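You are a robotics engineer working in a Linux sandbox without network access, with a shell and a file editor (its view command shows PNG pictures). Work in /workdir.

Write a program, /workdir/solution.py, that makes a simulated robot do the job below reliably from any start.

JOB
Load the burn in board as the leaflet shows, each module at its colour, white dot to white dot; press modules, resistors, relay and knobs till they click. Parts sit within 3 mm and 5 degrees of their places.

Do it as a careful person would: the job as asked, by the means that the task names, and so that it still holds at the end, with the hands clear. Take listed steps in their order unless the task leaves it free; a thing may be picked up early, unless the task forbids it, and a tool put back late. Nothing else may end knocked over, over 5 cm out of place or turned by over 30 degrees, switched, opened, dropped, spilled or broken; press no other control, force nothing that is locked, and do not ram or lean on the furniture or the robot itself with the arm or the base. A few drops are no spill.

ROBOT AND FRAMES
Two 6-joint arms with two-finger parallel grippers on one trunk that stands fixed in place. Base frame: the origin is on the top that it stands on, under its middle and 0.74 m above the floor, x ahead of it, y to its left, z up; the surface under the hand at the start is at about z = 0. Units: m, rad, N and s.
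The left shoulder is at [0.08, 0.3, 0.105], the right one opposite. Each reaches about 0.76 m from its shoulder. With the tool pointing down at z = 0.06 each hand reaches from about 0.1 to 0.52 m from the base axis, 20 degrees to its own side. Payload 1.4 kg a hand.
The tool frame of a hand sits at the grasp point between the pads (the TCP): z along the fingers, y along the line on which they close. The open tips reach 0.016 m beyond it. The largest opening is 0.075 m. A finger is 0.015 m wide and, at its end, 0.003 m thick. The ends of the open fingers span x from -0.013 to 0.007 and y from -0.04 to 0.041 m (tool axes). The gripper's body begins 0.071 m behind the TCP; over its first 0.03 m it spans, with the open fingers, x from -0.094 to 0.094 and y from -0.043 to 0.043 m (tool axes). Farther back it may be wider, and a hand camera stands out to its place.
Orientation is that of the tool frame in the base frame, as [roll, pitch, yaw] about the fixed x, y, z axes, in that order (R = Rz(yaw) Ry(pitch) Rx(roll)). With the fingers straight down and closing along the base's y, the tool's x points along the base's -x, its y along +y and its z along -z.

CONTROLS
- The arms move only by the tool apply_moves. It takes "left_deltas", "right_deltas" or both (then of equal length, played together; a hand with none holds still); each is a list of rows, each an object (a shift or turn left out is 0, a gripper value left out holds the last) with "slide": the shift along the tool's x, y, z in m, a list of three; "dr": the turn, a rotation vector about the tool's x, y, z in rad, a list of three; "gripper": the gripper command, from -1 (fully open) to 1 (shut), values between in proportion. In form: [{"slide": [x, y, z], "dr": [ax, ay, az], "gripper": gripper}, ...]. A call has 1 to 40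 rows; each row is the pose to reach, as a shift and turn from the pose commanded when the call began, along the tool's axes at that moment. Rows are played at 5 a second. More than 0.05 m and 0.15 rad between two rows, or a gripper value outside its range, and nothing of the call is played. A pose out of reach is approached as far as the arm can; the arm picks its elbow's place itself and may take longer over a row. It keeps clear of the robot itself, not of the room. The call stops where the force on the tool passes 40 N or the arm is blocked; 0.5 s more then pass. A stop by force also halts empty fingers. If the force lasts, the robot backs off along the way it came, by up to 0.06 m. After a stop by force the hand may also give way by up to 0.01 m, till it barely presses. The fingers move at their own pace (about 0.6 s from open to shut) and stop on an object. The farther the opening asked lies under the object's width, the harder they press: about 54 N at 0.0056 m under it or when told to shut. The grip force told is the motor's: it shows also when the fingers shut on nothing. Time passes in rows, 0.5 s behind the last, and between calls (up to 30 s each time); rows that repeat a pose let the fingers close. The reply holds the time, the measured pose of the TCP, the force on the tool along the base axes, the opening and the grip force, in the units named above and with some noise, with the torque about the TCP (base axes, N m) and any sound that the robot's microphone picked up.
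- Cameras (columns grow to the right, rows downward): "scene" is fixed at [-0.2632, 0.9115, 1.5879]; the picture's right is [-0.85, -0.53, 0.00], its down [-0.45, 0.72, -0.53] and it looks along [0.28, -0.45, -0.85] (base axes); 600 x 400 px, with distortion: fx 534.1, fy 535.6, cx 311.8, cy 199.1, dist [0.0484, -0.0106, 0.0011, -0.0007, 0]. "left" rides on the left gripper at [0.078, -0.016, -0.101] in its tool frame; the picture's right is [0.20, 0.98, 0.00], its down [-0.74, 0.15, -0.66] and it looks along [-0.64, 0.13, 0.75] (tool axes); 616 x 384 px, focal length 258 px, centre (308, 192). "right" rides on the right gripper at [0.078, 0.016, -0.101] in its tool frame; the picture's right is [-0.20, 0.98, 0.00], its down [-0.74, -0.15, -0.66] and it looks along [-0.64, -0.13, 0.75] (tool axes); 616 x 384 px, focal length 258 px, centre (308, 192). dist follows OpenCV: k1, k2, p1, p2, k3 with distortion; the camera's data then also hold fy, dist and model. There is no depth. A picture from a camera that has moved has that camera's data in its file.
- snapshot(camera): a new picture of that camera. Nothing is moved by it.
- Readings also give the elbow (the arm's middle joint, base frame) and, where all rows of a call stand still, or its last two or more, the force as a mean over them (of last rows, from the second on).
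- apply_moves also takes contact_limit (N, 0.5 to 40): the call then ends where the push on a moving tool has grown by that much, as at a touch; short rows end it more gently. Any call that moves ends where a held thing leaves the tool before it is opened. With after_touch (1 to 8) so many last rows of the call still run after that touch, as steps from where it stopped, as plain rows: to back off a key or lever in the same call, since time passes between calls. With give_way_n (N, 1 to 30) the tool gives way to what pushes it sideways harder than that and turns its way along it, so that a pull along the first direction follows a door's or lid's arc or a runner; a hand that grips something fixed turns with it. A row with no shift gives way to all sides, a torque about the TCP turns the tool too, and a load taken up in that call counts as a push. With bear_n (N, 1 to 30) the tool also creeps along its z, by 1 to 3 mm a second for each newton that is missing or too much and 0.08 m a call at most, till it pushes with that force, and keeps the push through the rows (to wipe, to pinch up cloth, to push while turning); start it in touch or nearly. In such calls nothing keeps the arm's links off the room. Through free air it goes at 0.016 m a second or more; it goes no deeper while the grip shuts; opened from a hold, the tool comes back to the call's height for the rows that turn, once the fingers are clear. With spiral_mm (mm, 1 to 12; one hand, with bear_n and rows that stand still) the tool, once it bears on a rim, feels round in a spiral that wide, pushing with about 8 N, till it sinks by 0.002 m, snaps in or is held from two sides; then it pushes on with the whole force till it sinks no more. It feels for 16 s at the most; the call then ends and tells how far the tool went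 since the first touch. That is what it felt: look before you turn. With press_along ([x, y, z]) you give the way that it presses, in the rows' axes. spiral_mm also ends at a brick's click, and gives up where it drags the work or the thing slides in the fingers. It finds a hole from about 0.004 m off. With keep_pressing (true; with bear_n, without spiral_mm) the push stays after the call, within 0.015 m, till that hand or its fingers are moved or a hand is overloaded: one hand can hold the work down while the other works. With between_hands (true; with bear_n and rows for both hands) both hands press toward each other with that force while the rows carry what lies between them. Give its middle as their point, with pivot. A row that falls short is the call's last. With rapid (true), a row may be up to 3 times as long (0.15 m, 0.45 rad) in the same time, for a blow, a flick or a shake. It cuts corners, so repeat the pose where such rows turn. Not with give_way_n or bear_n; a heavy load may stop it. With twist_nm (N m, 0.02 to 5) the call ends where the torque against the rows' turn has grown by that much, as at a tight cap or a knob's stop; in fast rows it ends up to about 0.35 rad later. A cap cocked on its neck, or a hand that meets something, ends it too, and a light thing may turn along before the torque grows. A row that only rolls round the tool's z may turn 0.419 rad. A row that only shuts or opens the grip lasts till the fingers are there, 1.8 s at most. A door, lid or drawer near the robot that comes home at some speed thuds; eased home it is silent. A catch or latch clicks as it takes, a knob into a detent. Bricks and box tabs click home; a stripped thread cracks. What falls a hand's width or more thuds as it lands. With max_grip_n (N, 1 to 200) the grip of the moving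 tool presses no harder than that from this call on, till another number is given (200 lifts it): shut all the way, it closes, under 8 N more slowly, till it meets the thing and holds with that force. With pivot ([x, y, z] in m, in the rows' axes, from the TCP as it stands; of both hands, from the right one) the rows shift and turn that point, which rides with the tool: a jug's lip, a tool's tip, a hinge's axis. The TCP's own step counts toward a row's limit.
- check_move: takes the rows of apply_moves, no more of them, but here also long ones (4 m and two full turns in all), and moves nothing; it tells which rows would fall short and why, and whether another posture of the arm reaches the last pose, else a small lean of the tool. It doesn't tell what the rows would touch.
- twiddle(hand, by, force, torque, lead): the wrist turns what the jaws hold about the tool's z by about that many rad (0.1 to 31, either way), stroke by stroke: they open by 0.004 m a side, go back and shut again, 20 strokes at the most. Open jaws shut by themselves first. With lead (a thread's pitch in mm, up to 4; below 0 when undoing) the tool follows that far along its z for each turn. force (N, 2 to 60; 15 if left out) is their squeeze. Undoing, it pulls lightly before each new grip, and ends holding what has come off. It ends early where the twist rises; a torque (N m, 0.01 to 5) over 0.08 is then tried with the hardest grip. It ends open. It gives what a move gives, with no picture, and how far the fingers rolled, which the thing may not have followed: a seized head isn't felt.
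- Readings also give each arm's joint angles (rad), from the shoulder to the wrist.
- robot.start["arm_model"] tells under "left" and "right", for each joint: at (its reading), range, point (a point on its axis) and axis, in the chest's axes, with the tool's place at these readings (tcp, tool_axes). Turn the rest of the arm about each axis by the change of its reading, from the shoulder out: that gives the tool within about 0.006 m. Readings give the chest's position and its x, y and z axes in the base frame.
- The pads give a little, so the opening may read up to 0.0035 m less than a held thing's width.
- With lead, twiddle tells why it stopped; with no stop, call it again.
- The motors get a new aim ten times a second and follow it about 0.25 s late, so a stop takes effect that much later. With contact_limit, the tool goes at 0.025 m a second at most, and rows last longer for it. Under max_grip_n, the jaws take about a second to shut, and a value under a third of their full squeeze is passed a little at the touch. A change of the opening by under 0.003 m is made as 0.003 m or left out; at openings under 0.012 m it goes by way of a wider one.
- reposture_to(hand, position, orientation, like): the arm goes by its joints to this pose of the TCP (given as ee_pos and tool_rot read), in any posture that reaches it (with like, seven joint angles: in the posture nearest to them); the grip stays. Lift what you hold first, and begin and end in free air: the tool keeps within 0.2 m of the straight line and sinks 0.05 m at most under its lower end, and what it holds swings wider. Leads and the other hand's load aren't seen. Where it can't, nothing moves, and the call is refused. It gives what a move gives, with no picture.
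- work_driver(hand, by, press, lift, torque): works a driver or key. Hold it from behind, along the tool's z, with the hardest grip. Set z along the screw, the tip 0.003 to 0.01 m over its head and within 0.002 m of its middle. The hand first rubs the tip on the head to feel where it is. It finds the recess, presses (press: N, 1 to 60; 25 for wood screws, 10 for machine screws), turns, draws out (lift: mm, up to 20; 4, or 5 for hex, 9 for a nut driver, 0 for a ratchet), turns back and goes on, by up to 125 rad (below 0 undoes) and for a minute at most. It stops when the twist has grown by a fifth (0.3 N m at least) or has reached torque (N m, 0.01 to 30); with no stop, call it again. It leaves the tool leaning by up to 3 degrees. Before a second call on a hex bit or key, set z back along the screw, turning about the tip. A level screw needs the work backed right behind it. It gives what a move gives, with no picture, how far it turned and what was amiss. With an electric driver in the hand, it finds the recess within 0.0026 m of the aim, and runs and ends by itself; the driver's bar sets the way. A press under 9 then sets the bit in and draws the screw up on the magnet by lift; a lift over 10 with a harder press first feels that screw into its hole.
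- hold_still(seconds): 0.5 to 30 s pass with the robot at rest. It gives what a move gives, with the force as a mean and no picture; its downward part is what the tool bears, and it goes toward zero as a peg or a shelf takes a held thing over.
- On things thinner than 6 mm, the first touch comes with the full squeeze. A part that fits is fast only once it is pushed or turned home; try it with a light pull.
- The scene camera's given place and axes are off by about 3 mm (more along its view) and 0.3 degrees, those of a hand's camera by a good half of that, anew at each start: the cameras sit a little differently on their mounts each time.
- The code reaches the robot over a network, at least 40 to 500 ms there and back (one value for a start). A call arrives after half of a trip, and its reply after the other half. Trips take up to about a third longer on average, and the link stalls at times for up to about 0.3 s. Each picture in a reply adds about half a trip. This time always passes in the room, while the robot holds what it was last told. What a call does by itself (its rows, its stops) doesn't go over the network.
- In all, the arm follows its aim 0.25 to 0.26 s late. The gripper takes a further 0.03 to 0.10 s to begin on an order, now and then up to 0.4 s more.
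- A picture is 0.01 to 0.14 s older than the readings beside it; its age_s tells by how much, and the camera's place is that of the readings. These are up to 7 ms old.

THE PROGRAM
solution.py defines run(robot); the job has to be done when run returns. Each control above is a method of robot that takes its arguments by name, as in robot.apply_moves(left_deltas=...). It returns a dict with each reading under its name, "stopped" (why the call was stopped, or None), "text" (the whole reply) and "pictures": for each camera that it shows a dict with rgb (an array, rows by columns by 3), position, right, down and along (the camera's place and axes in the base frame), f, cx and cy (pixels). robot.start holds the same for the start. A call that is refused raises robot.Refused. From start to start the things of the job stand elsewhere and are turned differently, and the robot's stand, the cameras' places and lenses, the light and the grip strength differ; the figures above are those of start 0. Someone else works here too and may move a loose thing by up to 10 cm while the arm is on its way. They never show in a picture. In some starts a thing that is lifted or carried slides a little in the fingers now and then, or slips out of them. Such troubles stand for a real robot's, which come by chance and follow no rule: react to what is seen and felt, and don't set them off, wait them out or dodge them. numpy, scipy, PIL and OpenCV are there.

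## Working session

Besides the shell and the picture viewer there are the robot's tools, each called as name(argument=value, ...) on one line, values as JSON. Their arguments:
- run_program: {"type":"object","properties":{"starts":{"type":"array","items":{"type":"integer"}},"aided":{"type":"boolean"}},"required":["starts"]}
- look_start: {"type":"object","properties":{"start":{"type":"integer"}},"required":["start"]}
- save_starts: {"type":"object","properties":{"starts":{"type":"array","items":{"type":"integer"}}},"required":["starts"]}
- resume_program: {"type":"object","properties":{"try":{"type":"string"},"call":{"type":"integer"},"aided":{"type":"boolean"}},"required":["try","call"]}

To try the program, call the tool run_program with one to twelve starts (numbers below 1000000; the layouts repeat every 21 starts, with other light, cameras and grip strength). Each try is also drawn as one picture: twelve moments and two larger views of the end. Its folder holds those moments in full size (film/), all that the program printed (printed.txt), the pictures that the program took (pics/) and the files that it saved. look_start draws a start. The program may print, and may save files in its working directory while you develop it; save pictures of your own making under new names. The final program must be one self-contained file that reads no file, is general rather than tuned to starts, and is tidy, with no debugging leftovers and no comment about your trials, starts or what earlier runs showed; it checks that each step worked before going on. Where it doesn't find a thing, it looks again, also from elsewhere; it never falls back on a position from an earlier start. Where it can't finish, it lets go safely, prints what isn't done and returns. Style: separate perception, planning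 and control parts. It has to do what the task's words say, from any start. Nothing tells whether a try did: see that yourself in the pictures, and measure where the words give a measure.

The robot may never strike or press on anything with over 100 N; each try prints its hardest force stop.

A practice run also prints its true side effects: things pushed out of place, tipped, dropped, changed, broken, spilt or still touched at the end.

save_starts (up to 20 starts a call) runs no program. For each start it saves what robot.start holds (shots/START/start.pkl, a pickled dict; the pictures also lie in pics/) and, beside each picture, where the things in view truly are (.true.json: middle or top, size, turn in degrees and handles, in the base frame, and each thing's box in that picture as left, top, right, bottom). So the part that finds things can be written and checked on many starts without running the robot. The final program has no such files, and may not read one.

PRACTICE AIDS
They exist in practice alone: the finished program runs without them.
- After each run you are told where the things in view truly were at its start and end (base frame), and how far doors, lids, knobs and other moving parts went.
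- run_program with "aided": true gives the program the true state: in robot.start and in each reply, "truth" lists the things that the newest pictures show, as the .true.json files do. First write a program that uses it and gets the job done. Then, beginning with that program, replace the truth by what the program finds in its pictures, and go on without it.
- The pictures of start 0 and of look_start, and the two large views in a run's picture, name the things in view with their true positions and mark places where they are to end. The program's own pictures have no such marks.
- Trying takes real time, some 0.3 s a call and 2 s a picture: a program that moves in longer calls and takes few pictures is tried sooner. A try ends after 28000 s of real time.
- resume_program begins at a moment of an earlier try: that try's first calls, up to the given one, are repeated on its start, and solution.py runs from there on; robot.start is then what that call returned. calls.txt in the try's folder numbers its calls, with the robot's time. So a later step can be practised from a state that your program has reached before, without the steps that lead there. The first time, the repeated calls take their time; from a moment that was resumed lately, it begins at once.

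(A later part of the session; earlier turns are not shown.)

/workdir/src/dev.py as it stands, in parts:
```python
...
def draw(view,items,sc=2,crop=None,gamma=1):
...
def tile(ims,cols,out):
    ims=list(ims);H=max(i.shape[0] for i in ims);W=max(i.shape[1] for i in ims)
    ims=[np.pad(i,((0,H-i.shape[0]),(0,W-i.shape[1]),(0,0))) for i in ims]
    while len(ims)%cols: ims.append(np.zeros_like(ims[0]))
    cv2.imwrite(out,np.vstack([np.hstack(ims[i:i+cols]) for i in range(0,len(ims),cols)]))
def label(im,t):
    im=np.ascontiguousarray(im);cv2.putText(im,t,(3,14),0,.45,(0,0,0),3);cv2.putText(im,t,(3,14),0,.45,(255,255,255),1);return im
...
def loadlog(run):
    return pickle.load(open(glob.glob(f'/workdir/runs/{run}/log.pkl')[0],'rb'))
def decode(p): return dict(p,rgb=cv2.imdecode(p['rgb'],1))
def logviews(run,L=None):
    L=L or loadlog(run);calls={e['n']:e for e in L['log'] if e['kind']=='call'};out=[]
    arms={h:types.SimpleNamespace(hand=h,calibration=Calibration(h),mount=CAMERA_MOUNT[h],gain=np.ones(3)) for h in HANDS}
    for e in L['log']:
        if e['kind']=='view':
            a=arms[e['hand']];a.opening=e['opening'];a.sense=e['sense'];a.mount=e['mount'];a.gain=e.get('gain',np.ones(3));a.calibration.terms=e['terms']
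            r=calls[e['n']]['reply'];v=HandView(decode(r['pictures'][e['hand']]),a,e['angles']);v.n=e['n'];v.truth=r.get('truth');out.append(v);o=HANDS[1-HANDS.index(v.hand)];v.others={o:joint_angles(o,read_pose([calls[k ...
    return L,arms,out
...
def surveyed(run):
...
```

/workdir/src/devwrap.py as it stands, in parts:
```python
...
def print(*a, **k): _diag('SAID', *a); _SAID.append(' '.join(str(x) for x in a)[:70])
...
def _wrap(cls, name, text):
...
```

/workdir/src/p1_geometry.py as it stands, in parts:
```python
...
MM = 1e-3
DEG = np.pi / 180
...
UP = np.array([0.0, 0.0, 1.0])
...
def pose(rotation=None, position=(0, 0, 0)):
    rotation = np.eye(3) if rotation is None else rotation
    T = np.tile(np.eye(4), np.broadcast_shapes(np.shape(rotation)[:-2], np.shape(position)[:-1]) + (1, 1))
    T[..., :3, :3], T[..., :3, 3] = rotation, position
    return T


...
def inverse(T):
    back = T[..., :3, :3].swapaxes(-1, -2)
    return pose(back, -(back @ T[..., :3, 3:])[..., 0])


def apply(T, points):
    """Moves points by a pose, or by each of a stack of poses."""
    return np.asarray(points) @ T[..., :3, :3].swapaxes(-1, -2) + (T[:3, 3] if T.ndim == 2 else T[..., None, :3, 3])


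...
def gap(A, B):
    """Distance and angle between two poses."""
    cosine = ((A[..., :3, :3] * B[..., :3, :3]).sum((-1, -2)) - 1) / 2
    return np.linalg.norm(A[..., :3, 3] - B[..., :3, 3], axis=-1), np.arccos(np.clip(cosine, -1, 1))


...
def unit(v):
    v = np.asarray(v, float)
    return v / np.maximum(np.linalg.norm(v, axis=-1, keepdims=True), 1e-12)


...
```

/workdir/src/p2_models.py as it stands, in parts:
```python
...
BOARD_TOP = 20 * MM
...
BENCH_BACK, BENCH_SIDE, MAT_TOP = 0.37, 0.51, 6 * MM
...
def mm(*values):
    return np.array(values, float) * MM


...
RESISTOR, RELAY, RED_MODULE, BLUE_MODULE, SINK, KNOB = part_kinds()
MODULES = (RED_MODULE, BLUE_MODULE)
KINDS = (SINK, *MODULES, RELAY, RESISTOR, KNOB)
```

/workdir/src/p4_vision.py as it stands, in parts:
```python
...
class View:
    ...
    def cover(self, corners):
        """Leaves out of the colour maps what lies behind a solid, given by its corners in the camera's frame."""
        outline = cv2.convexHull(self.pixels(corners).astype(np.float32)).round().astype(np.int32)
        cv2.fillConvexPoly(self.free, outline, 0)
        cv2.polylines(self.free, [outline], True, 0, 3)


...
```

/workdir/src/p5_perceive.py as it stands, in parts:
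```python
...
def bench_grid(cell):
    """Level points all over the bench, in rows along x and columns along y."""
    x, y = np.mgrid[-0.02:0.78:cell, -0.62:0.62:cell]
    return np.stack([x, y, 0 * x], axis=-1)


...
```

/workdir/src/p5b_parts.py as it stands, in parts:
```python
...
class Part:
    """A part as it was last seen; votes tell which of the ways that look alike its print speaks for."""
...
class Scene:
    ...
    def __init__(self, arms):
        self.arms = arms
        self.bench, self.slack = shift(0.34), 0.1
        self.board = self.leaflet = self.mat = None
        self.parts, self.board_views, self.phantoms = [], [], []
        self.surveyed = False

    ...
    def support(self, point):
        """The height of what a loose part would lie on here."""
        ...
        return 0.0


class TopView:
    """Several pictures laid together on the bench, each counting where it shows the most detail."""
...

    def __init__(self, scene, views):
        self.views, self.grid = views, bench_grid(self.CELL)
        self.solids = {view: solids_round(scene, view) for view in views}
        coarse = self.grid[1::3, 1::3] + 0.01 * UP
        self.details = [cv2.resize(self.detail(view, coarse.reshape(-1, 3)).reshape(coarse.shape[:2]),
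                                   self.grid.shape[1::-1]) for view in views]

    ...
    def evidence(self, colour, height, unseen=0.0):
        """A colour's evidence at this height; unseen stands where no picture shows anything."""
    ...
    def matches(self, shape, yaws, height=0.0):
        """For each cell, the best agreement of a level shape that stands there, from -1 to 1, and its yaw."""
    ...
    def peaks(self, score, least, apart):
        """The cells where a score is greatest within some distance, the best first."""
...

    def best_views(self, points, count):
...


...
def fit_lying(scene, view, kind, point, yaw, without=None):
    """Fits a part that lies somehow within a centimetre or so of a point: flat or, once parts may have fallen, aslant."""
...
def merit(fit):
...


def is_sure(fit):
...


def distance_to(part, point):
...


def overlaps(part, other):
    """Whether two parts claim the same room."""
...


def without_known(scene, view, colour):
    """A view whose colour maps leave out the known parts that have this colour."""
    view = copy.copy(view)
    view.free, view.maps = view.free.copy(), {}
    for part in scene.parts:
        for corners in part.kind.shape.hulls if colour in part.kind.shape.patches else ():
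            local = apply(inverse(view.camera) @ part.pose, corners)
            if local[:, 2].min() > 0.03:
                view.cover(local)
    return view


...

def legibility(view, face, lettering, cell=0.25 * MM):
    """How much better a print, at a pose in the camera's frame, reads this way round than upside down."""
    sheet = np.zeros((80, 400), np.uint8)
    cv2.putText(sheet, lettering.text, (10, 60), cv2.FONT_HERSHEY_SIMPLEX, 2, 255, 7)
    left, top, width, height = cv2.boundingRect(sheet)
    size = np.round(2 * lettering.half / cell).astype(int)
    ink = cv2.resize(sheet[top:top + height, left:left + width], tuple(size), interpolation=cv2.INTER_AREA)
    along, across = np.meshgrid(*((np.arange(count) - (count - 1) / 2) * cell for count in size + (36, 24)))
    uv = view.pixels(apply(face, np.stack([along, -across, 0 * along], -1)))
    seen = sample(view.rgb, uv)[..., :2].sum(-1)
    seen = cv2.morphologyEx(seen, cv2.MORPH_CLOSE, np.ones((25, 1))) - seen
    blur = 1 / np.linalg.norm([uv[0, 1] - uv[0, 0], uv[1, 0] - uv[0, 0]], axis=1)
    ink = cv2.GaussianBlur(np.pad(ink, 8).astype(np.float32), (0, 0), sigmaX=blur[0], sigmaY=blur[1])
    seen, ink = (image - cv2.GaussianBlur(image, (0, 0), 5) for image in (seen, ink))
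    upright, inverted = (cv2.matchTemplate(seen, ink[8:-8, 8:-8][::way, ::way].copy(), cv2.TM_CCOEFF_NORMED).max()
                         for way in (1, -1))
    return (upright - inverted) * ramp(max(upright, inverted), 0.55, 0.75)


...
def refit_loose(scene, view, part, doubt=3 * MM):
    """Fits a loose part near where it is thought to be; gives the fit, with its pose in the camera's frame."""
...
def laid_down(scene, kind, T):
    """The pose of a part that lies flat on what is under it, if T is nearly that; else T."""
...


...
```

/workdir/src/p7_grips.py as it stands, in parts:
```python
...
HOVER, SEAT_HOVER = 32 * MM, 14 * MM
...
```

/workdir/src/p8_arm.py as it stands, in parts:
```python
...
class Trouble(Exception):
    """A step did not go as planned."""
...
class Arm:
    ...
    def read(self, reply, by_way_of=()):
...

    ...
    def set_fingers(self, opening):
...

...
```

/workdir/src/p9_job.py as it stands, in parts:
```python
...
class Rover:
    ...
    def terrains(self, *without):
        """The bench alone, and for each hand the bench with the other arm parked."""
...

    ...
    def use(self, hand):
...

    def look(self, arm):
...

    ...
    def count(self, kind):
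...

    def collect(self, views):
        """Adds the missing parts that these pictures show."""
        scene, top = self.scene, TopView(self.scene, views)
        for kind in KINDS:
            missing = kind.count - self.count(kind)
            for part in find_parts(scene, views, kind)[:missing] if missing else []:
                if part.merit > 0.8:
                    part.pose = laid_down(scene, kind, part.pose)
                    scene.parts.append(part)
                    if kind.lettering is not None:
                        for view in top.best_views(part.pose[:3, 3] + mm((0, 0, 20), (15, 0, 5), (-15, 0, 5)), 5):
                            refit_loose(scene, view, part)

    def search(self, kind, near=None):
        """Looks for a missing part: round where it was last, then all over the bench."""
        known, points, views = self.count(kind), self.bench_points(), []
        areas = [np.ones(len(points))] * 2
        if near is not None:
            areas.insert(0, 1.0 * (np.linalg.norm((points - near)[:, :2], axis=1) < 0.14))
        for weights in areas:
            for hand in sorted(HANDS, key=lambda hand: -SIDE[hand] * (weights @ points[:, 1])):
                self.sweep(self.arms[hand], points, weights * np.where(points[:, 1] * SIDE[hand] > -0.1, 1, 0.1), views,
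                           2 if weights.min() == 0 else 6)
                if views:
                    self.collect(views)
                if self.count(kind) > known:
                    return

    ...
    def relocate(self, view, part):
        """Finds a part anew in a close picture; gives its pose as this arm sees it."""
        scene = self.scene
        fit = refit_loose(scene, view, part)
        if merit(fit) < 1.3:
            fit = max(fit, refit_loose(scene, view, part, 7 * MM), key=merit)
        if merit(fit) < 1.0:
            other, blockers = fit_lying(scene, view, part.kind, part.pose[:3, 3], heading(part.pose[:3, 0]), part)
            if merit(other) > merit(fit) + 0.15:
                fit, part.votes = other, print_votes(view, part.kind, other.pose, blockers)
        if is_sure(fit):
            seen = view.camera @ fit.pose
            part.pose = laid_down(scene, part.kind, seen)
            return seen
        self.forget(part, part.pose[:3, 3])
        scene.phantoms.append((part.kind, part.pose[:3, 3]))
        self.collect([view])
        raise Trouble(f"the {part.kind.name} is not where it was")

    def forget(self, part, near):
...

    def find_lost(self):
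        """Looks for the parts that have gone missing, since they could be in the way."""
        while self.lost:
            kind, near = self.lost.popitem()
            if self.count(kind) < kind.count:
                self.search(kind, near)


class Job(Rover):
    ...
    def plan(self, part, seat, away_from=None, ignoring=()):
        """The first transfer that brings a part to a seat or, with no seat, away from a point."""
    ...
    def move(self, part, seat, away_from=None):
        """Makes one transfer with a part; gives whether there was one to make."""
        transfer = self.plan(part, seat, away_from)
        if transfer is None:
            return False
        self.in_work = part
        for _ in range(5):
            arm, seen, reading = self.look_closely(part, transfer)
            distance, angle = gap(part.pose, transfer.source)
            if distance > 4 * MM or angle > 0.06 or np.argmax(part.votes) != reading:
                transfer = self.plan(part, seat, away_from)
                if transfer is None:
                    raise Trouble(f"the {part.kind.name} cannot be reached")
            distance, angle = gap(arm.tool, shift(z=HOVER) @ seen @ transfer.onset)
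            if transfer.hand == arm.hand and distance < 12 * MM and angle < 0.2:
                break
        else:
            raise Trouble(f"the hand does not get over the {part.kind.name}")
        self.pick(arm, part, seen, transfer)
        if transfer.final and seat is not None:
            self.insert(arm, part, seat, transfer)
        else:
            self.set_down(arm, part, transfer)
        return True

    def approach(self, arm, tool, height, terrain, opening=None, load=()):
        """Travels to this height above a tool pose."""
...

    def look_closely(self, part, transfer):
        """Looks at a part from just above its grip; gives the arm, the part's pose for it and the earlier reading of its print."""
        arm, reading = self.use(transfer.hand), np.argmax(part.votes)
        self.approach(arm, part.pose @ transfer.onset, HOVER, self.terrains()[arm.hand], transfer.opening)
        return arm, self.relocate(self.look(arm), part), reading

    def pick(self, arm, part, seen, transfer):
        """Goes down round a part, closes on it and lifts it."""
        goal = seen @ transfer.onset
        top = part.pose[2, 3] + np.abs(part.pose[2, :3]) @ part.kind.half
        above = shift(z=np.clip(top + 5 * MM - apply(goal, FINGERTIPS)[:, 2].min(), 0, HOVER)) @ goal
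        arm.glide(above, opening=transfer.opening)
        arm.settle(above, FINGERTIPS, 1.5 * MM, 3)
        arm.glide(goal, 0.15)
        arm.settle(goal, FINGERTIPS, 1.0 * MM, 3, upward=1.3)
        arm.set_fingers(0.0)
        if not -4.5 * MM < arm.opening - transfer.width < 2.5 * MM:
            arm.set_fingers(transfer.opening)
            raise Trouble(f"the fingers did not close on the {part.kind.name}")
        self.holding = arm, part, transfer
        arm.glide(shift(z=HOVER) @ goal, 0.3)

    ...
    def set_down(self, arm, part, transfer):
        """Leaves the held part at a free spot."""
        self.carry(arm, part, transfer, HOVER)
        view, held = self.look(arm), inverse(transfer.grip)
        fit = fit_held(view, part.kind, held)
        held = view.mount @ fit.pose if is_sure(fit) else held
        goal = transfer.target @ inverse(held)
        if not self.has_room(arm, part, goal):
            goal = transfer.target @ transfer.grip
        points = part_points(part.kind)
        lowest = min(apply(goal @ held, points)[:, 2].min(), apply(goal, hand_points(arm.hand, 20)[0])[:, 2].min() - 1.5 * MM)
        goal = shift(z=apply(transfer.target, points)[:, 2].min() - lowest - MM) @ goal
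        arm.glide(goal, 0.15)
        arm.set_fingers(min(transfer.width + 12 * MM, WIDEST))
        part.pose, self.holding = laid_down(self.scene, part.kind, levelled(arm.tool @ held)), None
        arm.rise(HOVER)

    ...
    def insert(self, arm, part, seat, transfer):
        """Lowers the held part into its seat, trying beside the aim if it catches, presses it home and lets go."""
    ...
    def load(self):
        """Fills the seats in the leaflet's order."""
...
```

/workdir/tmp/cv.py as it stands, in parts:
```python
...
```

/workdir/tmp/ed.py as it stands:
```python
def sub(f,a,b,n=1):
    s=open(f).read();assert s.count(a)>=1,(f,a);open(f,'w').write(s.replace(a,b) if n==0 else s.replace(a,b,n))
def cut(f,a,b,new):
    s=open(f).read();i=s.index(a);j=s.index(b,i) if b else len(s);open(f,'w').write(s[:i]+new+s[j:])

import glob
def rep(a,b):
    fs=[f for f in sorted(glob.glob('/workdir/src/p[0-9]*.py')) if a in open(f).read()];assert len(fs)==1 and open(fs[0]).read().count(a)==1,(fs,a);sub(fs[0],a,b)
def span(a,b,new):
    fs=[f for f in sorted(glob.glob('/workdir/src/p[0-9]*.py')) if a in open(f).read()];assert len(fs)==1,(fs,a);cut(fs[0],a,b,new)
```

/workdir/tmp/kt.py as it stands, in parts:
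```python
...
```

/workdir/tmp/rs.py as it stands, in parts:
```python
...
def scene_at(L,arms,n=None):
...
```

View /workdir/tmp/a.png

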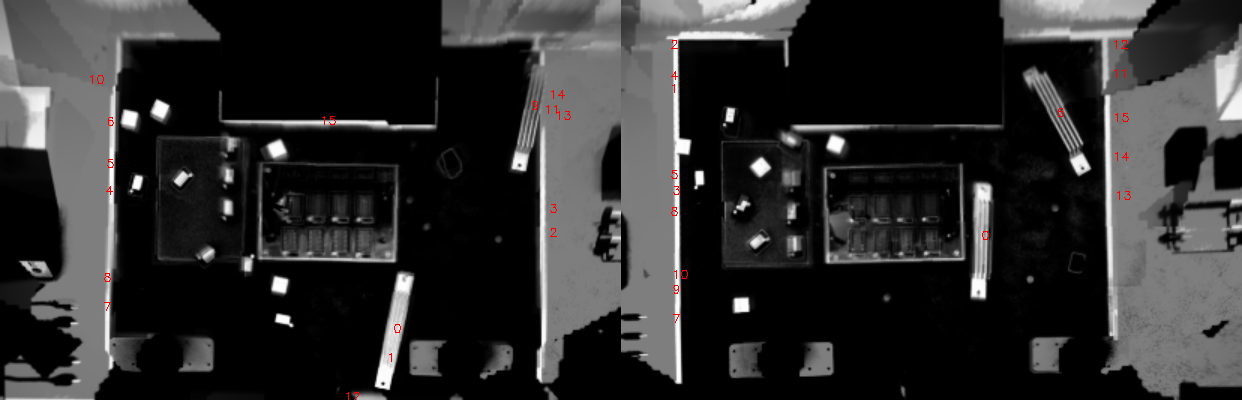

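```bash
cd /workdir; PYTHONPATH=tmp python - <<'E'
from ed import *
span('    def __init__(self, scene, views):\n        self.views, self.grid','        self.solids = {view','''    def __init__(self, scene, views, near=None):
        self.views, self.grid = views, bench_grid(self.CELL)
        if near is not None:
            self.grid = self.grid[np.abs(self.grid[:, 0, 0] - near[0]) < 0.2][:, np.abs(self.grid[0, :, 1] - near[1]) < 0.2]
''')
span('def without_known(','def legibility','''def rivals(scene, kind):
    """The known parts at whose place none of this kind can be; what was taken for a resistor may be a piece of a larger part."""
    return [part for part in scene.parts if part.seated or part.kind is not RESISTOR or kind not in (SINK, *MODULES)]


def without_parts(view, parts, colour):
    """A view whose colour maps leave out those of these parts that have this colour."""
    view = copy.copy(view)
    view.free, view.maps = view.free.copy(), {}
    for part in parts:
        for corners in part.kind.shape.hulls if colour in part.kind.shape.patches else ():
            local = apply(inverse(view.camera) @ part.pose, corners)
            if local[:, 2].min() > 0.03:
                view.cover(local + 2 * MM * unit(local - local.mean(0)))
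    return view


def candidates(scene, top, kind, on_board, plain=False):
    """Places on the bench or the board where the colours hint at a part of this kind, or plainly show one.

    Each comes with a yaw, the likeliest first.
    """
    floor = on_board * (BOARD_TOP + (20 * MM if kind in (SINK, KNOB) else 10 * MM))
    if kind is SINK:
        score, yaws = top.matches(kind.shape, np.arange(0, 180, 2) * DEG, floor + kind.half[2])
        cells = top.peaks(score, 0.2 if plain else -0.1, 0.02)
    else:
        seen, size = top.evidence(kind.colour, floor + kind.half.min() * 1.5, -1.0), np.median(kind.half) / top.CELL
        if kind in MODULES:
            seen = cv2.morphologyEx(seen, cv2.MORPH_CLOSE, cv2.getStructuringElement(cv2.MORPH_ELLIPSE, (9, 9)))
        score = cv2.GaussianBlur(seen, (0, 0), 0.75 * size) - cv2.GaussianBlur(seen, (0, 0), 2.2 * size)
        cells, yaws = top.peaks(score, 0.5 if plain else 0.2, 0.012), 0 * score
    for cell in cells:
        point = top.grid[cell] + floor * UP
        x, y, _ = point - scene.bench[:3, 3]
        if point[0] > 0.03 and x < BENCH_BACK and abs(y) < BENCH_SIDE - 0.02 and (scene.support(point) > MAT_TOP) == on_board:
            if all(distance_to(part, point + kind.half.min() * UP) > 3 * MM for part in rivals(scene, kind)):
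                yield point, yaws[cell]


def parts_at(scene, top, kind, places, wanted):
    """Loose parts of a kind, not known yet, that lie at some of these places, the surest first."""
    found, kept = [], []
    for point, yaw in places:
        doubts = sum(other is kind and np.linalg.norm((place - point)[:2]) < 0.02 for other, place in scene.phantoms)
        for view in top.best_views(point + mm((0, 0, 20), (15, 0, 5), (-15, 0, 5), (0, 15, 5), (0, -15, 5)), 2):
            fit, _ = fit_lying(scene, view, kind, point, yaw)
            if is_sure(fit):
                found.append(Part(kind, laid_down(scene, kind, view.camera @ fit.pose), merit(fit) - 0.3 * doubts))
        kept = []
        for part in sorted(found, key=lambda part: -part.merit):
            if not any(overlaps(part, other) for other in rivals(scene, kind) + kept):
                kept.append(part)
        if sum(part.merit > 1.55 for part in kept) >= wanted:
            break
    return kept[:wanted]


def find_parts(scene, views, kind, wanted):
    """Missing parts of a kind, wherever the pictures show them."""
    top = TopView(scene, [without_parts(view, rivals(scene, kind), kind.colour) for view in views])
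    places = list(itertools.islice(candidates(scene, top, kind, False), wanted + (12 if kind is SINK else 5)))
    places += itertools.islice(candidates(scene, top, kind, True), 4 if scene.surveyed else 0)
    return [part for part in parts_at(scene, top, kind, places, wanted) if part.merit > 0.8]


def find_newcomers(scene, view, kind, near):
    """Parts of a kind that a close picture plainly shows round a point, where none is known."""
    top = TopView(scene, [without_parts(view, scene.parts, kind.colour)], near)
    places = [(point, yaw) for point, yaw in candidates(scene, top, kind, False, True)
              if np.linalg.norm((point - near)[:2]) < 0.07 + kind.half.max()]
    return [part for part in parts_at(scene, top, kind, places[:2], 1)
            if part.merit > 1.35 and not any(overlaps(part, other) for other in scene.parts)]


''')
span('    def collect(self, views):','    def search(self','''    def collect(self, views):
        """Adds the missing parts that these pictures show."""
        scene, top = self.scene, TopView(self.scene, views)
        for kind in KINDS:
            missing = kind.count - self.count(kind)
            for part in find_parts(scene, views, kind, missing) if missing > 0 else []:
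                for mistaken in [other for other in scene.parts if overlaps(part, other)]:
                    self.forget(mistaken, None)
                scene.parts.append(part)
                if kind.lettering is not None:
                    for view in top.best_views(part.pose[:3, 3] + mm((0, 0, 20), (15, 0, 5), (-15, 0, 5)), 5):
                        refit_loose(scene, view, part)

    def notice_newcomers(self, view, near):
        """Adds the parts that someone has moved to round a point; gives whether there were any.

        Their earlier places count as taken until a close look shows them empty.
        """
        known = len(self.scene.parts)
        for kind in KINDS:
            if sum(part.kind is kind and part.seated for part in self.scene.parts) < kind.count:
                self.scene.parts += find_newcomers(self.scene, view, kind, near)
        return len(self.scene.parts) > known

''')
E
grep -n "without_known\|find_parts" src/p*.py tmp/*.py | cut -c1-90
```

```text
src/p5b_parts.py:309:def find_parts(scene, views, kind, wanted):
src/p9_job.py:154:            for part in find_parts(scene, views, kind, missing) if missi
tmp/col3.py:8:        F=sorted(find_parts(sc,top,kind),key=lambda fits:-max(f[0] for f in 
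tmp/cv.py:8:    top=TopView(sc,[without_known(sc,v,kind.colour) for v in vs]);e=top.eviden
tmp/det.py:12:        kind=KINDS[n];F=find_parts(sc,top,kind);out+=' | '
tmp/rs.py:15:        top=TopView(sc,[without_known(sc,v,kind.colour) for v in vs])
tmp/rs.py:17:        ps=find_parts(sc,vs,kind);print(kind.name,[(*p.pose[:2,3].round(3).to
tmp/rs2.py:10:        top=TopView(sc,[without_known(sc,v,kind.colour) for v in vs]);C=[p f
tmp/rs2.py:11:        ps=find_parts(sc,vs,kind);sc.parts+=[p for p in ps[:kind.count] if p
```

```bash
cd /workdir; sed -i 's/without_known(sc,v,kind.colour)/without_parts(v,rivals(sc,kind),kind.colour)/; s/find_parts(sc,vs,kind)/find_parts(sc,vs,kind,kind.count)/' tmp/cv.py tmp/rs.py tmp/rs2.py
cat > tmp/nc.py <<'E'
"newcomer check on logged hover views"
import sys;sys.path.insert(0,'/workdir/src');sys.path.insert(0,'/workdir/tmp')
from rs import *
for run in sys.argv[1:]:
    L,arms,vs=logviews(run);by={e['n']:e['by'] for e in L['log'] if e['kind']=='view'};t=time.process_time();N=0
    for v in vs:
        if by[v.n] not in('look_closely','set_down'): continue
        sc,S=scene_at(L,arms,v.n-1)
        if S['kind']!='plan' or not S['transfer']: continue
        part=sc.parts[S['part']];f=[e for e in L['log'] if e['kind']=='fit' and e['n']==v.n and e['what']==part.kind.name]
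        if not f or f[-1]['quality']<.5: continue
        part.pose=v.camera@f[-1]['pose'];N+=1
        near=part.pose[:3,3] if by[v.n]=='look_closely' else part.pose[:3,3]*(1,1,0)
        for kind in KINDS:
            if sum(p.kind is kind and p.seated for p in sc.parts)<kind.count:
                for p in find_newcomers(sc,v,kind,near):
                    sc.parts.append(p);tr=[np.linalg.norm(np.array(x.get('middle',x.get('top')))[:2]-p.pose[:2,3]).round(3) for x in v.truth or [] if kind.name.split()[-1] in x['name']]
                    print(run,v.n,by[v.n],part.kind.name,'new',kind.name,p.pose[:3,3].round(3),round(p.merit,2),'truth dist',min(tr,default=None),'known',min([np.linalg.norm(o.pose[:2,3]-p.pose[:2,3]).round(3) for o in sc.parts if o.kind is kind and o is not p],default=None))
    print(run,N,'views, cpu per view %.2f'%((time.process_time()-t)/N))
E
(python tmp/nc.py 015_start6 014_start0 014_start1 > tmp/o1 2>&1 & python tmp/nc.py 015_start4 014_start2 014_start3 > tmp/o2 2>&1; wait); cat tmp/o1 tmp/o2
```

```text
Traceback (most recent call last):
  File "/workdir/tmp/nc.py", line 17, in <module>
    sc.parts.append(p);tr=[np.linalg.norm(np.array(x.get('middle',x.get('top')))[:2]-p.pose[:2,3]).round(3) for x in v.truth or [] if kind.name.split()[-1] in x['name']]
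                                          ~~~~~~~~~~~~~~~~~~~~~~~~~~~~~~~~~~~~~~^^^^
IndexError: too many indices for array: array is 0-dimensional, but 1 were indexedbash:  5835 Killed                     python tmp/nc.py 015_start4 014_start2 014_start3 > tmp/o2 2>&1
```

```bash
cd /workdir; tail -n +70 src/dev.py | head -20; cat tmp/t1.py; python - <<'E'
import pickle
L=pickle.load(open('/workdir/tmp/sv_014_start0.pkl','rb'))
print(L['start']['truth'][:2]);print([t.get('name') for t in L['start']['truth']])
E
```

```text
    T={}
    for r in [L['start']]+[e['reply'] for e in L['log'] if e['kind']=='call']:
        for t in r.get('truth') or []: T[t['name'],tuple(np.round(t['centre'],3))]=t
    return list(T.values())
def surveyed(run):
    "views with the final calibration and the board's pose"
    f=f'/workdir/tmp/sv_{run}.pkl';L,arms,vs=logviews(run)
    if not os.path.exists(f):
        for h in HANDS:
            own=[v for v in vs if v.hand==h]
            if own: arms[h].mount=fit_mount(own[:5])
        ss=[];board=None
        for v in vs:
            mount=arms[v.hand].mount;v.renew()
            fit=None if board is None else search_board(v,inverse(v.camera)@board,3)
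            if (fit is None or not board_is_sure(fit,300)) and sum(s.hand==v.hand for s in ss)<3: fit=find_board(v)
            if fit and board_is_sure(fit,300):
                ss.append(sighting(v,fit));board=calibrate({h:arms[h].calibration for h in HANDS},ss,v.camera@fit.pose if board is None else board)
        pickle.dump((board,{h:(arms[h].mount,arms[h].calibration.terms) for h in HANDS},len(ss)),open(f,'wb'))
    board,c,n=pickle.load(open(f,'rb'))
import sys;sys.path.insert(0,'/workdir/src')
from dev import *
L=loadlog(sys.argv[1]);seen=None
for e in L['log']:
    if e['kind']=='call' and e['name']=='snapshot' and int(sys.argv[3])<=e['n']<=int(sys.argv[4]):
        ts=[(t['centre'],t['tilt']) for t in e['reply'].get('truth') or [] if sys.argv[2] in t['name']]
        if ts!=seen: print(e['n'],ts)
        seen=ts
[{'name': 'heat sink', 'centre': [0.271, -0.348, 0.011], 'size': [0.236, 0.03, 0.021], 'yaw': -157.0, 'tilt': 0, 'foot_top_z': [0.0, 0.021]}, {'name': 'heat sink', 'centre': [0.442, -0.337, 0.011], 'size': [0.236, 0.03, 0.021], 'yaw': -89.0, 'tilt': 0, 'foot_top_z': [0.0, 0.021]}]
['heat sink', 'heat sink', 'red hybrid module', 'blue hybrid module', 'blue hybrid module', 'red hybrid module', 'blue hybrid module', 'red hybrid module', 'blue hybrid module', 'red hybrid module', 'load resistor', 'load resistor', 'load resistor', 'load resistor', 'push knob', 'push knob']
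```

```bash
cd /workdir; python - <<'E'
s=open('src/dev.py').read()
s=s.replace("def logviews(run,L=None):","def logviews(run,L=None,keep=lambda e:True):").replace("        if e['kind']=='view':\n            a=arms","        if e['kind']=='view' and keep(e):\n            a=arms")
s=s[:s.index('def surveyed(run)')]
open('src/dev.py','w').write(s)
s=open('tmp/nc.py').read()
s=s.replace("x.get('middle',x.get('top'))","x['centre']").replace("logviews(run);","logviews(run,None,lambda e:e['by'] in('look_closely','set_down'));").replace("    for v in vs:\n","    while vs:\n        v=vs.pop(0)\n")
open('tmp/nc.py','w').write(s)
s=open('tmp/sf.py').read()
s=s.replace("L,arms,vs=logviews(run);","L=loadlog(run);ns={e['n'] for e in L['log'] if e['kind']=='fit' and eval(sys.argv[2],dict(e,m=e['quality']+e['match']))};L,arms,vs=logviews(run,L,lambda e:e['n'] in ns);")
open('tmp/sf.py','w').write(s)
E
(python tmp/nc.py 015_start6 014_start0 014_start1 > tmp/o1 2>&1 & python tmp/nc.py 015_start4 014_start2 014_start3 > tmp/o2 2>&1; wait); cat tmp/o1 tmp/o2
```

```text
015_start6 499 look_closely resistor new blue module [0.339 0.254 0.015] 1.51 truth dist 0.008 known 0.081
015_start6 65 views, cpu per view 0.42
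014_start0 53 views, cpu per view 0.29
014_start1 83 views, cpu per view 0.36
015_start4 48 views, cpu per view 0.40
014_start2 47 views, cpu per view 0.40
014_start3 200 set_down resistor new knob [0.241 0.069 0.008] 1.45 truth dist 0.271 known 0.06
014_start3 82 views, cpu per view 0.41
```

```bash
cd /workdir; cat > tmp/v.py <<'E'
"v.py scale run:n[,n..] ... shows logged hand pictures"
import sys;sys.path.insert(0,'/workdir/src')
from dev import *
sc=float(sys.argv[1]);ims=[]
for a in sys.argv[2:]:
    run,ns=a.split(':');ns=[int(x) for x in ns.split(',')];L=loadlog(run);al=[e['n'] for e in L['log'] if e['kind']=='view'];ns=[max(m for m in al if m<=n) for n in ns]
    L,arms,vs=logviews(run,L,lambda e:e['n'] in ns);by={e['n']:e['by'] for e in L['log'] if e['kind']=='view'}
    ims+=[label(draw(v,[],sc,None,1.3),'%s %d %s'%(run,v.n,by[v.n])) for v in vs]
tile(ims,max(1,int(1250/ims[0].shape[1])),'/workdir/tmp/a.png')
E
awk '$1>=440 && $1<=500' runs/015_start6/diag.txt | cut -c1-110; python tmp/t1.py 014_start3 knob 1 260 | cut -c1-200 | awk 'NR%6==0' | tail -5
```

```text
446  pick resistor right at 0.154 0.129 0.014 tilt 5>5 w28 cost 1.9 final 1 l0.78+0.4 l0.79+0.4
448   lined up h0.89+0.3 B0.79/567
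448 SAID resistor 2: the resistor has slid too far in the fingers
454   down at 0.155 0.135 h0.68+0.0
462  pick resistor left at 0.153 0.132 0.015 tilt 15>15 w28 cost 1.9 final 1 l0.72-0.1 l0.71-0.1
479   lined up held moved 2.1mm 0.6deg, board off 1.6mm h0.77-0.1 B0.73/459 h0.75-0.1 B0.70/435
484   pressed 2 steps
486 resistor 2: clicked 1 home 1
492  pick resistor left at 0.210 0.060 0.007 tilt 0>0 w28 cost 5.2 final 0 l0.79+0.8
497   down at 0.340 0.240 h0.82+0.6
499 SAID resistor 3: the resistor is not where it was
16 [([0.356, -0.253, 0.009], 0), ([0.216, -0.201, 0.009], 0), ([0.179, 0.087, 0.009], 0), ([0.5, -0.051, 0.009], 0)]
37 [([0.356, -0.253, 0.009], 0), ([0.216, -0.201, 0.009], 0), ([0.179, 0.087, 0.009], 0)]
59 [([0.356, -0.253, 0.009], 0), ([0.216, -0.201, 0.009], 0)]
127 [([0.356, -0.253, 0.009], 0), ([0.216, -0.201, 0.009], 0), ([0.179, 0.087, 0.009], 0)]
174 [([0.356, -0.253, 0.009], 0), ([0.216, -0.201, 0.009], 0), ([0.179, 0.087, 0.009], 0), ([0.5, -0.051, 0.009], 0)]
```

```bash
cd /workdir; python tmp/v.py 1 015_start6:496 014_start3:200
```

```text
(no output)
```

View /workdir/tmp/a.png

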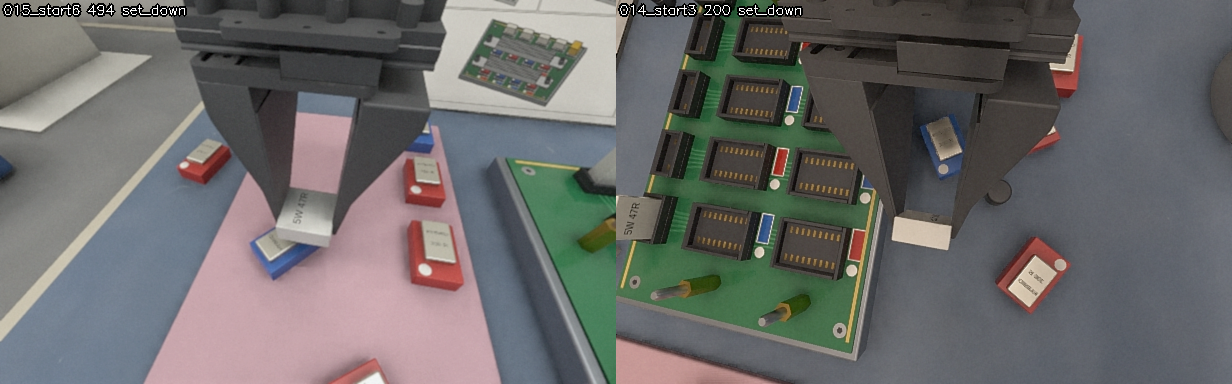

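```bash
cd /workdir; PYTHONPATH=tmp python - <<'E'
from ed import *
span('def without_parts(','def candidates','''def without_parts(view, parts):
    """A view whose colour maps leave out these parts."""
    view = copy.copy(view)
    view.free, view.maps = view.free.copy(), {}
    for part in parts:
        for corners in part.kind.shape.hulls:
            local = apply(inverse(view.camera) @ part.pose, corners)
            if local[:, 2].min() > 0.03:
                view.cover(local + 2 * MM * unit(local - local.mean(0)))
    return view


''')
rep('''    top = TopView(scene, [without_parts(view, rivals(scene, kind), kind.colour) for view in views])
''','''    alike = [part for part in rivals(scene, kind) if kind.colour in part.kind.shape.patches]
    top = TopView(scene, [without_parts(view, alike) for view in views])
''')
rep('without_parts(view, scene.parts, kind.colour)','without_parts(view, scene.parts)')
E
sed -i 's/without_parts(v,rivals(sc,kind),kind.colour)/without_parts(v,rivals(sc,kind))/' tmp/cv.py tmp/rs.py tmp/rs2.py
cat > tmp/q.py <<'E'
import sys;sys.path.insert(0,'/workdir/src');sys.path.insert(0,'/workdir/tmp')
from rs import *
L,arms,(v,)=logviews('015_start6',None,lambda e:e['n']==494);sc,S=scene_at(L,arms,493)
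part=sc.parts[S['part']];f=[e for e in L['log'] if e['kind']=='fit' and e['n']==v.n];part.pose=v.camera@f[-1]['pose'];near=part.pose[:3,3]*(1,1,0);kind=BLUE_MODULE
top=TopView(sc,[without_parts(v,sc.parts)],near)
for plain in(0,1): print(list(candidates(sc,top,kind,False,plain)))
for p,y in candidates(sc,top,kind,False):
    f,_=fit_lying(sc,top.views[0],kind,p,y);print(f.quality,f.match,f.count,(v.camera@f.pose)[:3,3],top.best_views(p + mm((0, 0, 20), (15, 0, 5), (-15, 0, 5), (0, 15, 5), (0, -15, 5)), 2))
E
python tmp/q.py
```

```text
[(array([0.328, 0.256, 0.   ]), np.float32(0.0))]
[(array([0.328, 0.256, 0.   ]), np.float32(0.0))]
0.7021465533513928 0.43734567630779636 40 [0.3387 0.2546 0.0144] [<dev.HandView object at 0x7faf330f0550>]
```

```bash
cd /workdir; PYTHONPATH=tmp python - <<'E'
from ed import *
rep('''    return [part for part in parts_at(scene, top, kind, places[:2], 1)
            if part.merit > 1.35 and not any(overlaps(part, other) for other in scene.parts)]
''','''    least = 1.3 if kind.colour in ("white", "black") else 0.9
    return [part for part in parts_at(scene, top, kind, places[:2], 1)
            if part.merit > least and not any(overlaps(part, other) for other in scene.parts)]
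''')
span('        for _ in range(5):\n            arm, seen, reading = self.look_closely','                transfer = self.plan(part, seat, away_from)\n                if transfer is None:\n                    raise','''        for _ in range(5):
            arm, seen, changed = self.look_closely(part, transfer)
            if changed:
''')
span('    def look_closely(','    def pick(','''    def look_closely(self, part, transfer):
        """Looks at a part from just above its grip; gives the arm, the part's pose for it and whether a new plan is due."""
        arm, reading = self.use(transfer.hand), np.argmax(part.votes)
        self.approach(arm, part.pose @ transfer.onset, HOVER, self.terrains()[arm.hand], transfer.opening)
        view = self.look(arm)
        seen = self.relocate(view, part)
        distance, angle = gap(part.pose, transfer.source)
        crowded = self.notice_newcomers(view, part.pose[:3, 3])
        return arm, seen, crowded or distance > 4 * MM or angle > 0.06 or np.argmax(part.votes) != reading

''')
rep('''        held = view.mount @ fit.pose if is_sure(fit) else held
        goal = transfer.target @ inverse(held)
''','''        held = view.mount @ fit.pose if is_sure(fit) else held
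        part.pose, goal = view.tool @ held, transfer.target @ inverse(held)
        if self.notice_newcomers(view, transfer.target[:3, 3]):
            raise Trouble(f"something lies where the {part.kind.name} was to be set down")
''')
rep('''            arm.set_fingers(transfer.opening)
            raise Trouble(f"the fingers did not close on the {part.kind.name}")
''','''            if arm.opening < 3 * MM:
                self.disbelieve(part)
            arm.set_fingers(transfer.opening)
            raise Trouble(f"the fingers did not close on the {part.kind.name}")
''')
rep('''        self.forget(part, part.pose[:3, 3])
        scene.phantoms.append((part.kind, part.pose[:3, 3]))
        self.collect([view])
''','''        self.disbelieve(part)
        self.collect([view])
''')
rep('''    def find_lost(self):''','''    def disbelieve(self, part):
        """Forgets a part that is not at its place, and doubts whatever looks like one there later."""
        self.forget(part, part.pose[:3, 3])
        self.scene.phantoms.append((part.kind, part.pose[:3, 3]))

    def find_lost(self):''')
E
cat >> src/devwrap.py <<'E'
_wrap(Rover, 'notice_newcomers', lambda j, r, n, *a: r and '  NEWCOMER %s %s %.2f' % (j.scene.parts[-1].kind.name, j.scene.parts[-1].pose[:3, 3], j.scene.parts[-1].merit))
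E
(python tmp/nc.py 015_start6 014_start0 014_start1 > tmp/o1 2>&1 & python tmp/nc.py 015_start4 014_start2 014_start3 > tmp/o2 2>&1; wait); grep new tmp/o1 tmp/o2; (python tmp/rs2.py 015_start6 015_start4 014_start0 > tmp/o1 & python tmp/rs2.py 014_start1 014_start2 014_start3 > tmp/o2; wait); cat tmp/o1 tmp/o2;  awk '$1>=110 && $1<=440' runs/015_start6/diag.txt | cut -c1-120 | awk '!/lined up/ || c++%4==0'
```

```text
tmp/o1:015_start6 331 set_down resistor new blue module [0.34  0.25  0.015] 1.42 truth dist 0.009 known 0.08
tmp/o1:015_start6 494 set_down resistor new blue module [0.339 0.255 0.015] 1.14 truth dist 0.008 known 0.081
tmp/o1:015_start6 499 look_closely resistor new blue module [0.339 0.254 0.015] 1.51 truth dist 0.008 known 0.081
tmp/o1:015_start6 727 look_closely blue module new resistor [0.313 0.233 0.023] 1.32 truth dist 0.005 known 0.227
tmp/o1:014_start1 367 set_down red module new resistor [0.344 0.389 0.018] 1.3 truth dist 0.147 known 0.168
015_start6 survey n 100 22 views 18 parts
   blue module 4 cands; missed [] extra [(0.14, 0.052, 1.47)]
   resistor 31 cands; missed [([0.14, 0.055], [])] extra [(0.483, 0.067, 1.41)]
015_start4 survey n 50 22 views 19 parts
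014_start0 survey n 49 22 views 19 parts
014_start1 survey n 51 22 views 19 parts
014_start2 survey n 49 22 views 19 parts
014_start3 survey n 49 22 views 19 parts
114   down at 0.275 0.390 h0.95+0.5
124  pick resistor left at 0.272 0.386 0.018 tilt 10>10 w12 cost 1.5 final 1 l0.48+0.7 l0.62+0.6
137   lined up held moved 2.8mm 0.2deg, board off 1.0mm h0.70-0.1 B0.63/674 h0.66+0.1 B0.64/737 h0.79-0.1 B0.64/629
174   lined up held moved 0.0mm 0.1deg, board off 1.7mm h0.78-0.2 B0.62/615
225   lined up held moved 0.2mm 0.2deg, board off 1.3mm h0.78-0.1 B0.62/619 h0.80-0.2 B0.61/586
269   lined up held moved 0.1mm 0.1deg, board off 1.7mm h0.75+0.2 B0.64/631
284 SAID resistor 1: the resistor does not go in
290   down at 0.460 0.210 h0.62+0.6
297  pick resistor left at 0.461 0.214 0.020 tilt 10>10 w28 cost 1.7 final 1 l0.75+0.3 l0.77+0.3
318   pressed 2 steps
320 resistor 1: clicked 1 home 1
329  pick resistor left at 0.564 0.301 0.006 tilt 10>10 w28 cost 5.5 final 0 l0.86+0.7
334   down at 0.340 0.240 h0.89+0.4
343  pick resistor left at 0.339 0.243 0.025 tilt 35>45 w28 cost 3.7 final 0 l0.66+1.0
348   down at 0.220 -0.120 h0.70+0.0
355  pick resistor right at 0.217 -0.115 0.014 tilt 10>10 w12 cost 1.6 final 1 l0.77+0.5 l0.77+0.5
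360 SAID resistor 2: let go for practice
365   search resistor -> 4 l0.96+1.0 l0.69+0.8
374  pick resistor left at 0.481 0.066 0.006 tilt 40>40 w28 cost 4.8 final 0 l0.73+0.3 l0.74+0.3
377    call apply_moves {'left hand out of reach, approached as far as the arm can': "row 3 (row 3: the arm would meet t
377   down at 0.155 0.135 h0.87+0.6
377 SAID resistor 2: the left arm fell short: row 3 (row 3: the arm would meet the robot's body; short by 0.004 m and 0.
385   down at 0.225 0.010 h0.93-0.0
394  pick resistor left at 0.228 0.009 0.006 tilt 45>35 w28 cost 4.0 final 0 l0.76+0.4 l0.77+0.4
399   down at 0.155 0.135 h0.96+0.7
409  pick resistor right at 0.160 0.140 0.017 tilt 15>15 w28 cost 1.6 final 1 l0.71+0.1 l0.67+0.1
425   lined up held moved 1.3mm 0.8deg, board off 1.4mm h0.95-0.2 B0.75/479
432    call apply_moves {'stopped': 'stopped in row 4 (right hand): the arm was blocked (hand on something outside); the
432   pressed 4 steps
432 SAID resistor 2: the right arm fell short: stopped in row 4 (right hand): the arm was blocked (hand on something out
439   down at 0.155 0.135 h0.84-0.2
```

```bash
cd /workdir; python tmp/sf.py 015_start6 "n in (118,121,126,127,128,129,130,131,132,133,174,225,411,412,413,414,415,416,417,418,419,420,421) and f!='fit_loaded_board'" 3 52 8; cp tmp/a.png tmp/b.png; python tmp/v.py 1 014_start1:367 015_start6:174;  python tmp/kt.py 015_start6 137 165 | cut -c1-130 | head -30
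```

```text
6
137 nudge 2 [-0.2 -0.1  8.1] 0.8 F [ 0. -1. -0.] lag [  1  -1  -5   2 -15 -13]
138 follow 6 [-1.  -1.2  3.1] 0.2 F [ 5. -4.  3.] lag [ -5 -12  14 -23   9  10]
139 ease_t 4 [-1.4 -1.8  2.7] 0.4 F [ 4. -2.  7.] lag [-5 25 11 -8  2  5]
140 ease_t 4 [-1.3 -1.4  3. ] 0.4 F [0. 0. 1.] lag [-4 -3 -2 -8  7  7]
141 follow 4 [-0.7  1.5  7.9] 0.3 F [-5.  4. -1.] lag [  4  17 -22  17 -15  -9]
142 SIGHT [-0.3  0.6  8.4] 0.2
143 nudge 2 [ 0.  -0.5  8.7] 0.6 F [-4.  2. -2.] lag [ 1 -1 -2 -3 -1 12]
144 nudge 2 [-0.2  0.1  8.8] 0.3 F [-0.  0. -1.] lag [ -1  -1  -5   2   2 -12]
145 nudge 2 [-0.1 -0.   8.8] 0.3 F [-3.  2. -1.] lag [ 0 -2 -3  0  0 10]
146 nudge 2 [-0.3  0.3  8.8] 0.3 F [ 0. -0.  1.] lag [ -1  -3  -1  -1   0 -10]
147 nudge 2 [-0.5  0.4  8.9] 0.5 F [-4.  3. -3.] lag [-1 -2 -2  0  0 10]
148 nudge 2 [ 0.6 -0.3  8.7] 0.5 F [-3.  2. -1.] lag [  0  -2  -3   1 -11   0]
149 follow 7 [ 1.7 -0.4  6.2] 0.4 F [ 2. -1.  6.] lag [ -3  22  30 -30  13 -11]
150 ease_t 4 [ 1.4 -0.8  6.2] 0.6 F [ 4. -2. 14.] lag [ -3  58  29 -17   8 -11]
151 ease_t 4 [ 1.7 -0.5  6.6] 0.7 F [-4.  2.  4.] lag [ -2  29  19 -20  12 -11]
152 follow 4 [0.  0.4 8.9] 0.2 F [-6.  4. -2.] lag [  5  16 -16  10 -10  -8]
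153 SIGHT [-0.1  0.8  9.1] 0.2
154 nudge 2 [1.4 0.  9.2] 1.0 F [-2.  0. -1.] lag [ -1   0  -5   2 -10  -6]
155 nudge 2 [1.4 0.2 7.4] 0.9 F [-4.  2. -1.] lag [ 0 12  1 -2 -2  0]
156 follow 6 [ 2.  -1.   6.2] 0.5 F [ 1. -0.  7.] lag [ -6  24  26 -31  19  14]
157 ease_t 4 [ 1.7 -1.5  6.2] 0.4 F [ 2. -2. 12.] lag [ -6  55  33 -24  12  10]
158 ease_t 4 [ 1.5 -1.   6.6] 0.4 F [ 1. -1.  7.] lag [ -7  27  21 -26  17   9]
159 follow 4 [0.6 0.6 9.8] 0.3 F [-6.  5. -2.] lag [ -1  20 -19  11  16  -7]
160 SIGHT [0.5 0.7 9.8] 0.4
161 follow 3 [-2.6  0.8  8.5] 0.2 F [ 4. -3.  2.] lag [  4 -18  14 -16  11  -6]
162 nudge 2 [-1.4 -0.1  8.3] 0.3 F [-1.  0. -1.] lag [  1  -4   0  -2 -14   0]
163 follow 6 [-0.9 -1.9  3.3] 0.3 F [ 3. -2.  6.] lag [ -4   8  25 -30  14   4]
164 ease_t 4 [-1.1 -2.5  2.7] 0.2 F [ 2. -2. 12.] lag [ -3  43  24 -19   7   4]
165 ease_t 4 [-0.8 -2.2  3.2] 0.2 F [ 0. -1.  5.] lag [ -3  17   9 -17  13   4]
```

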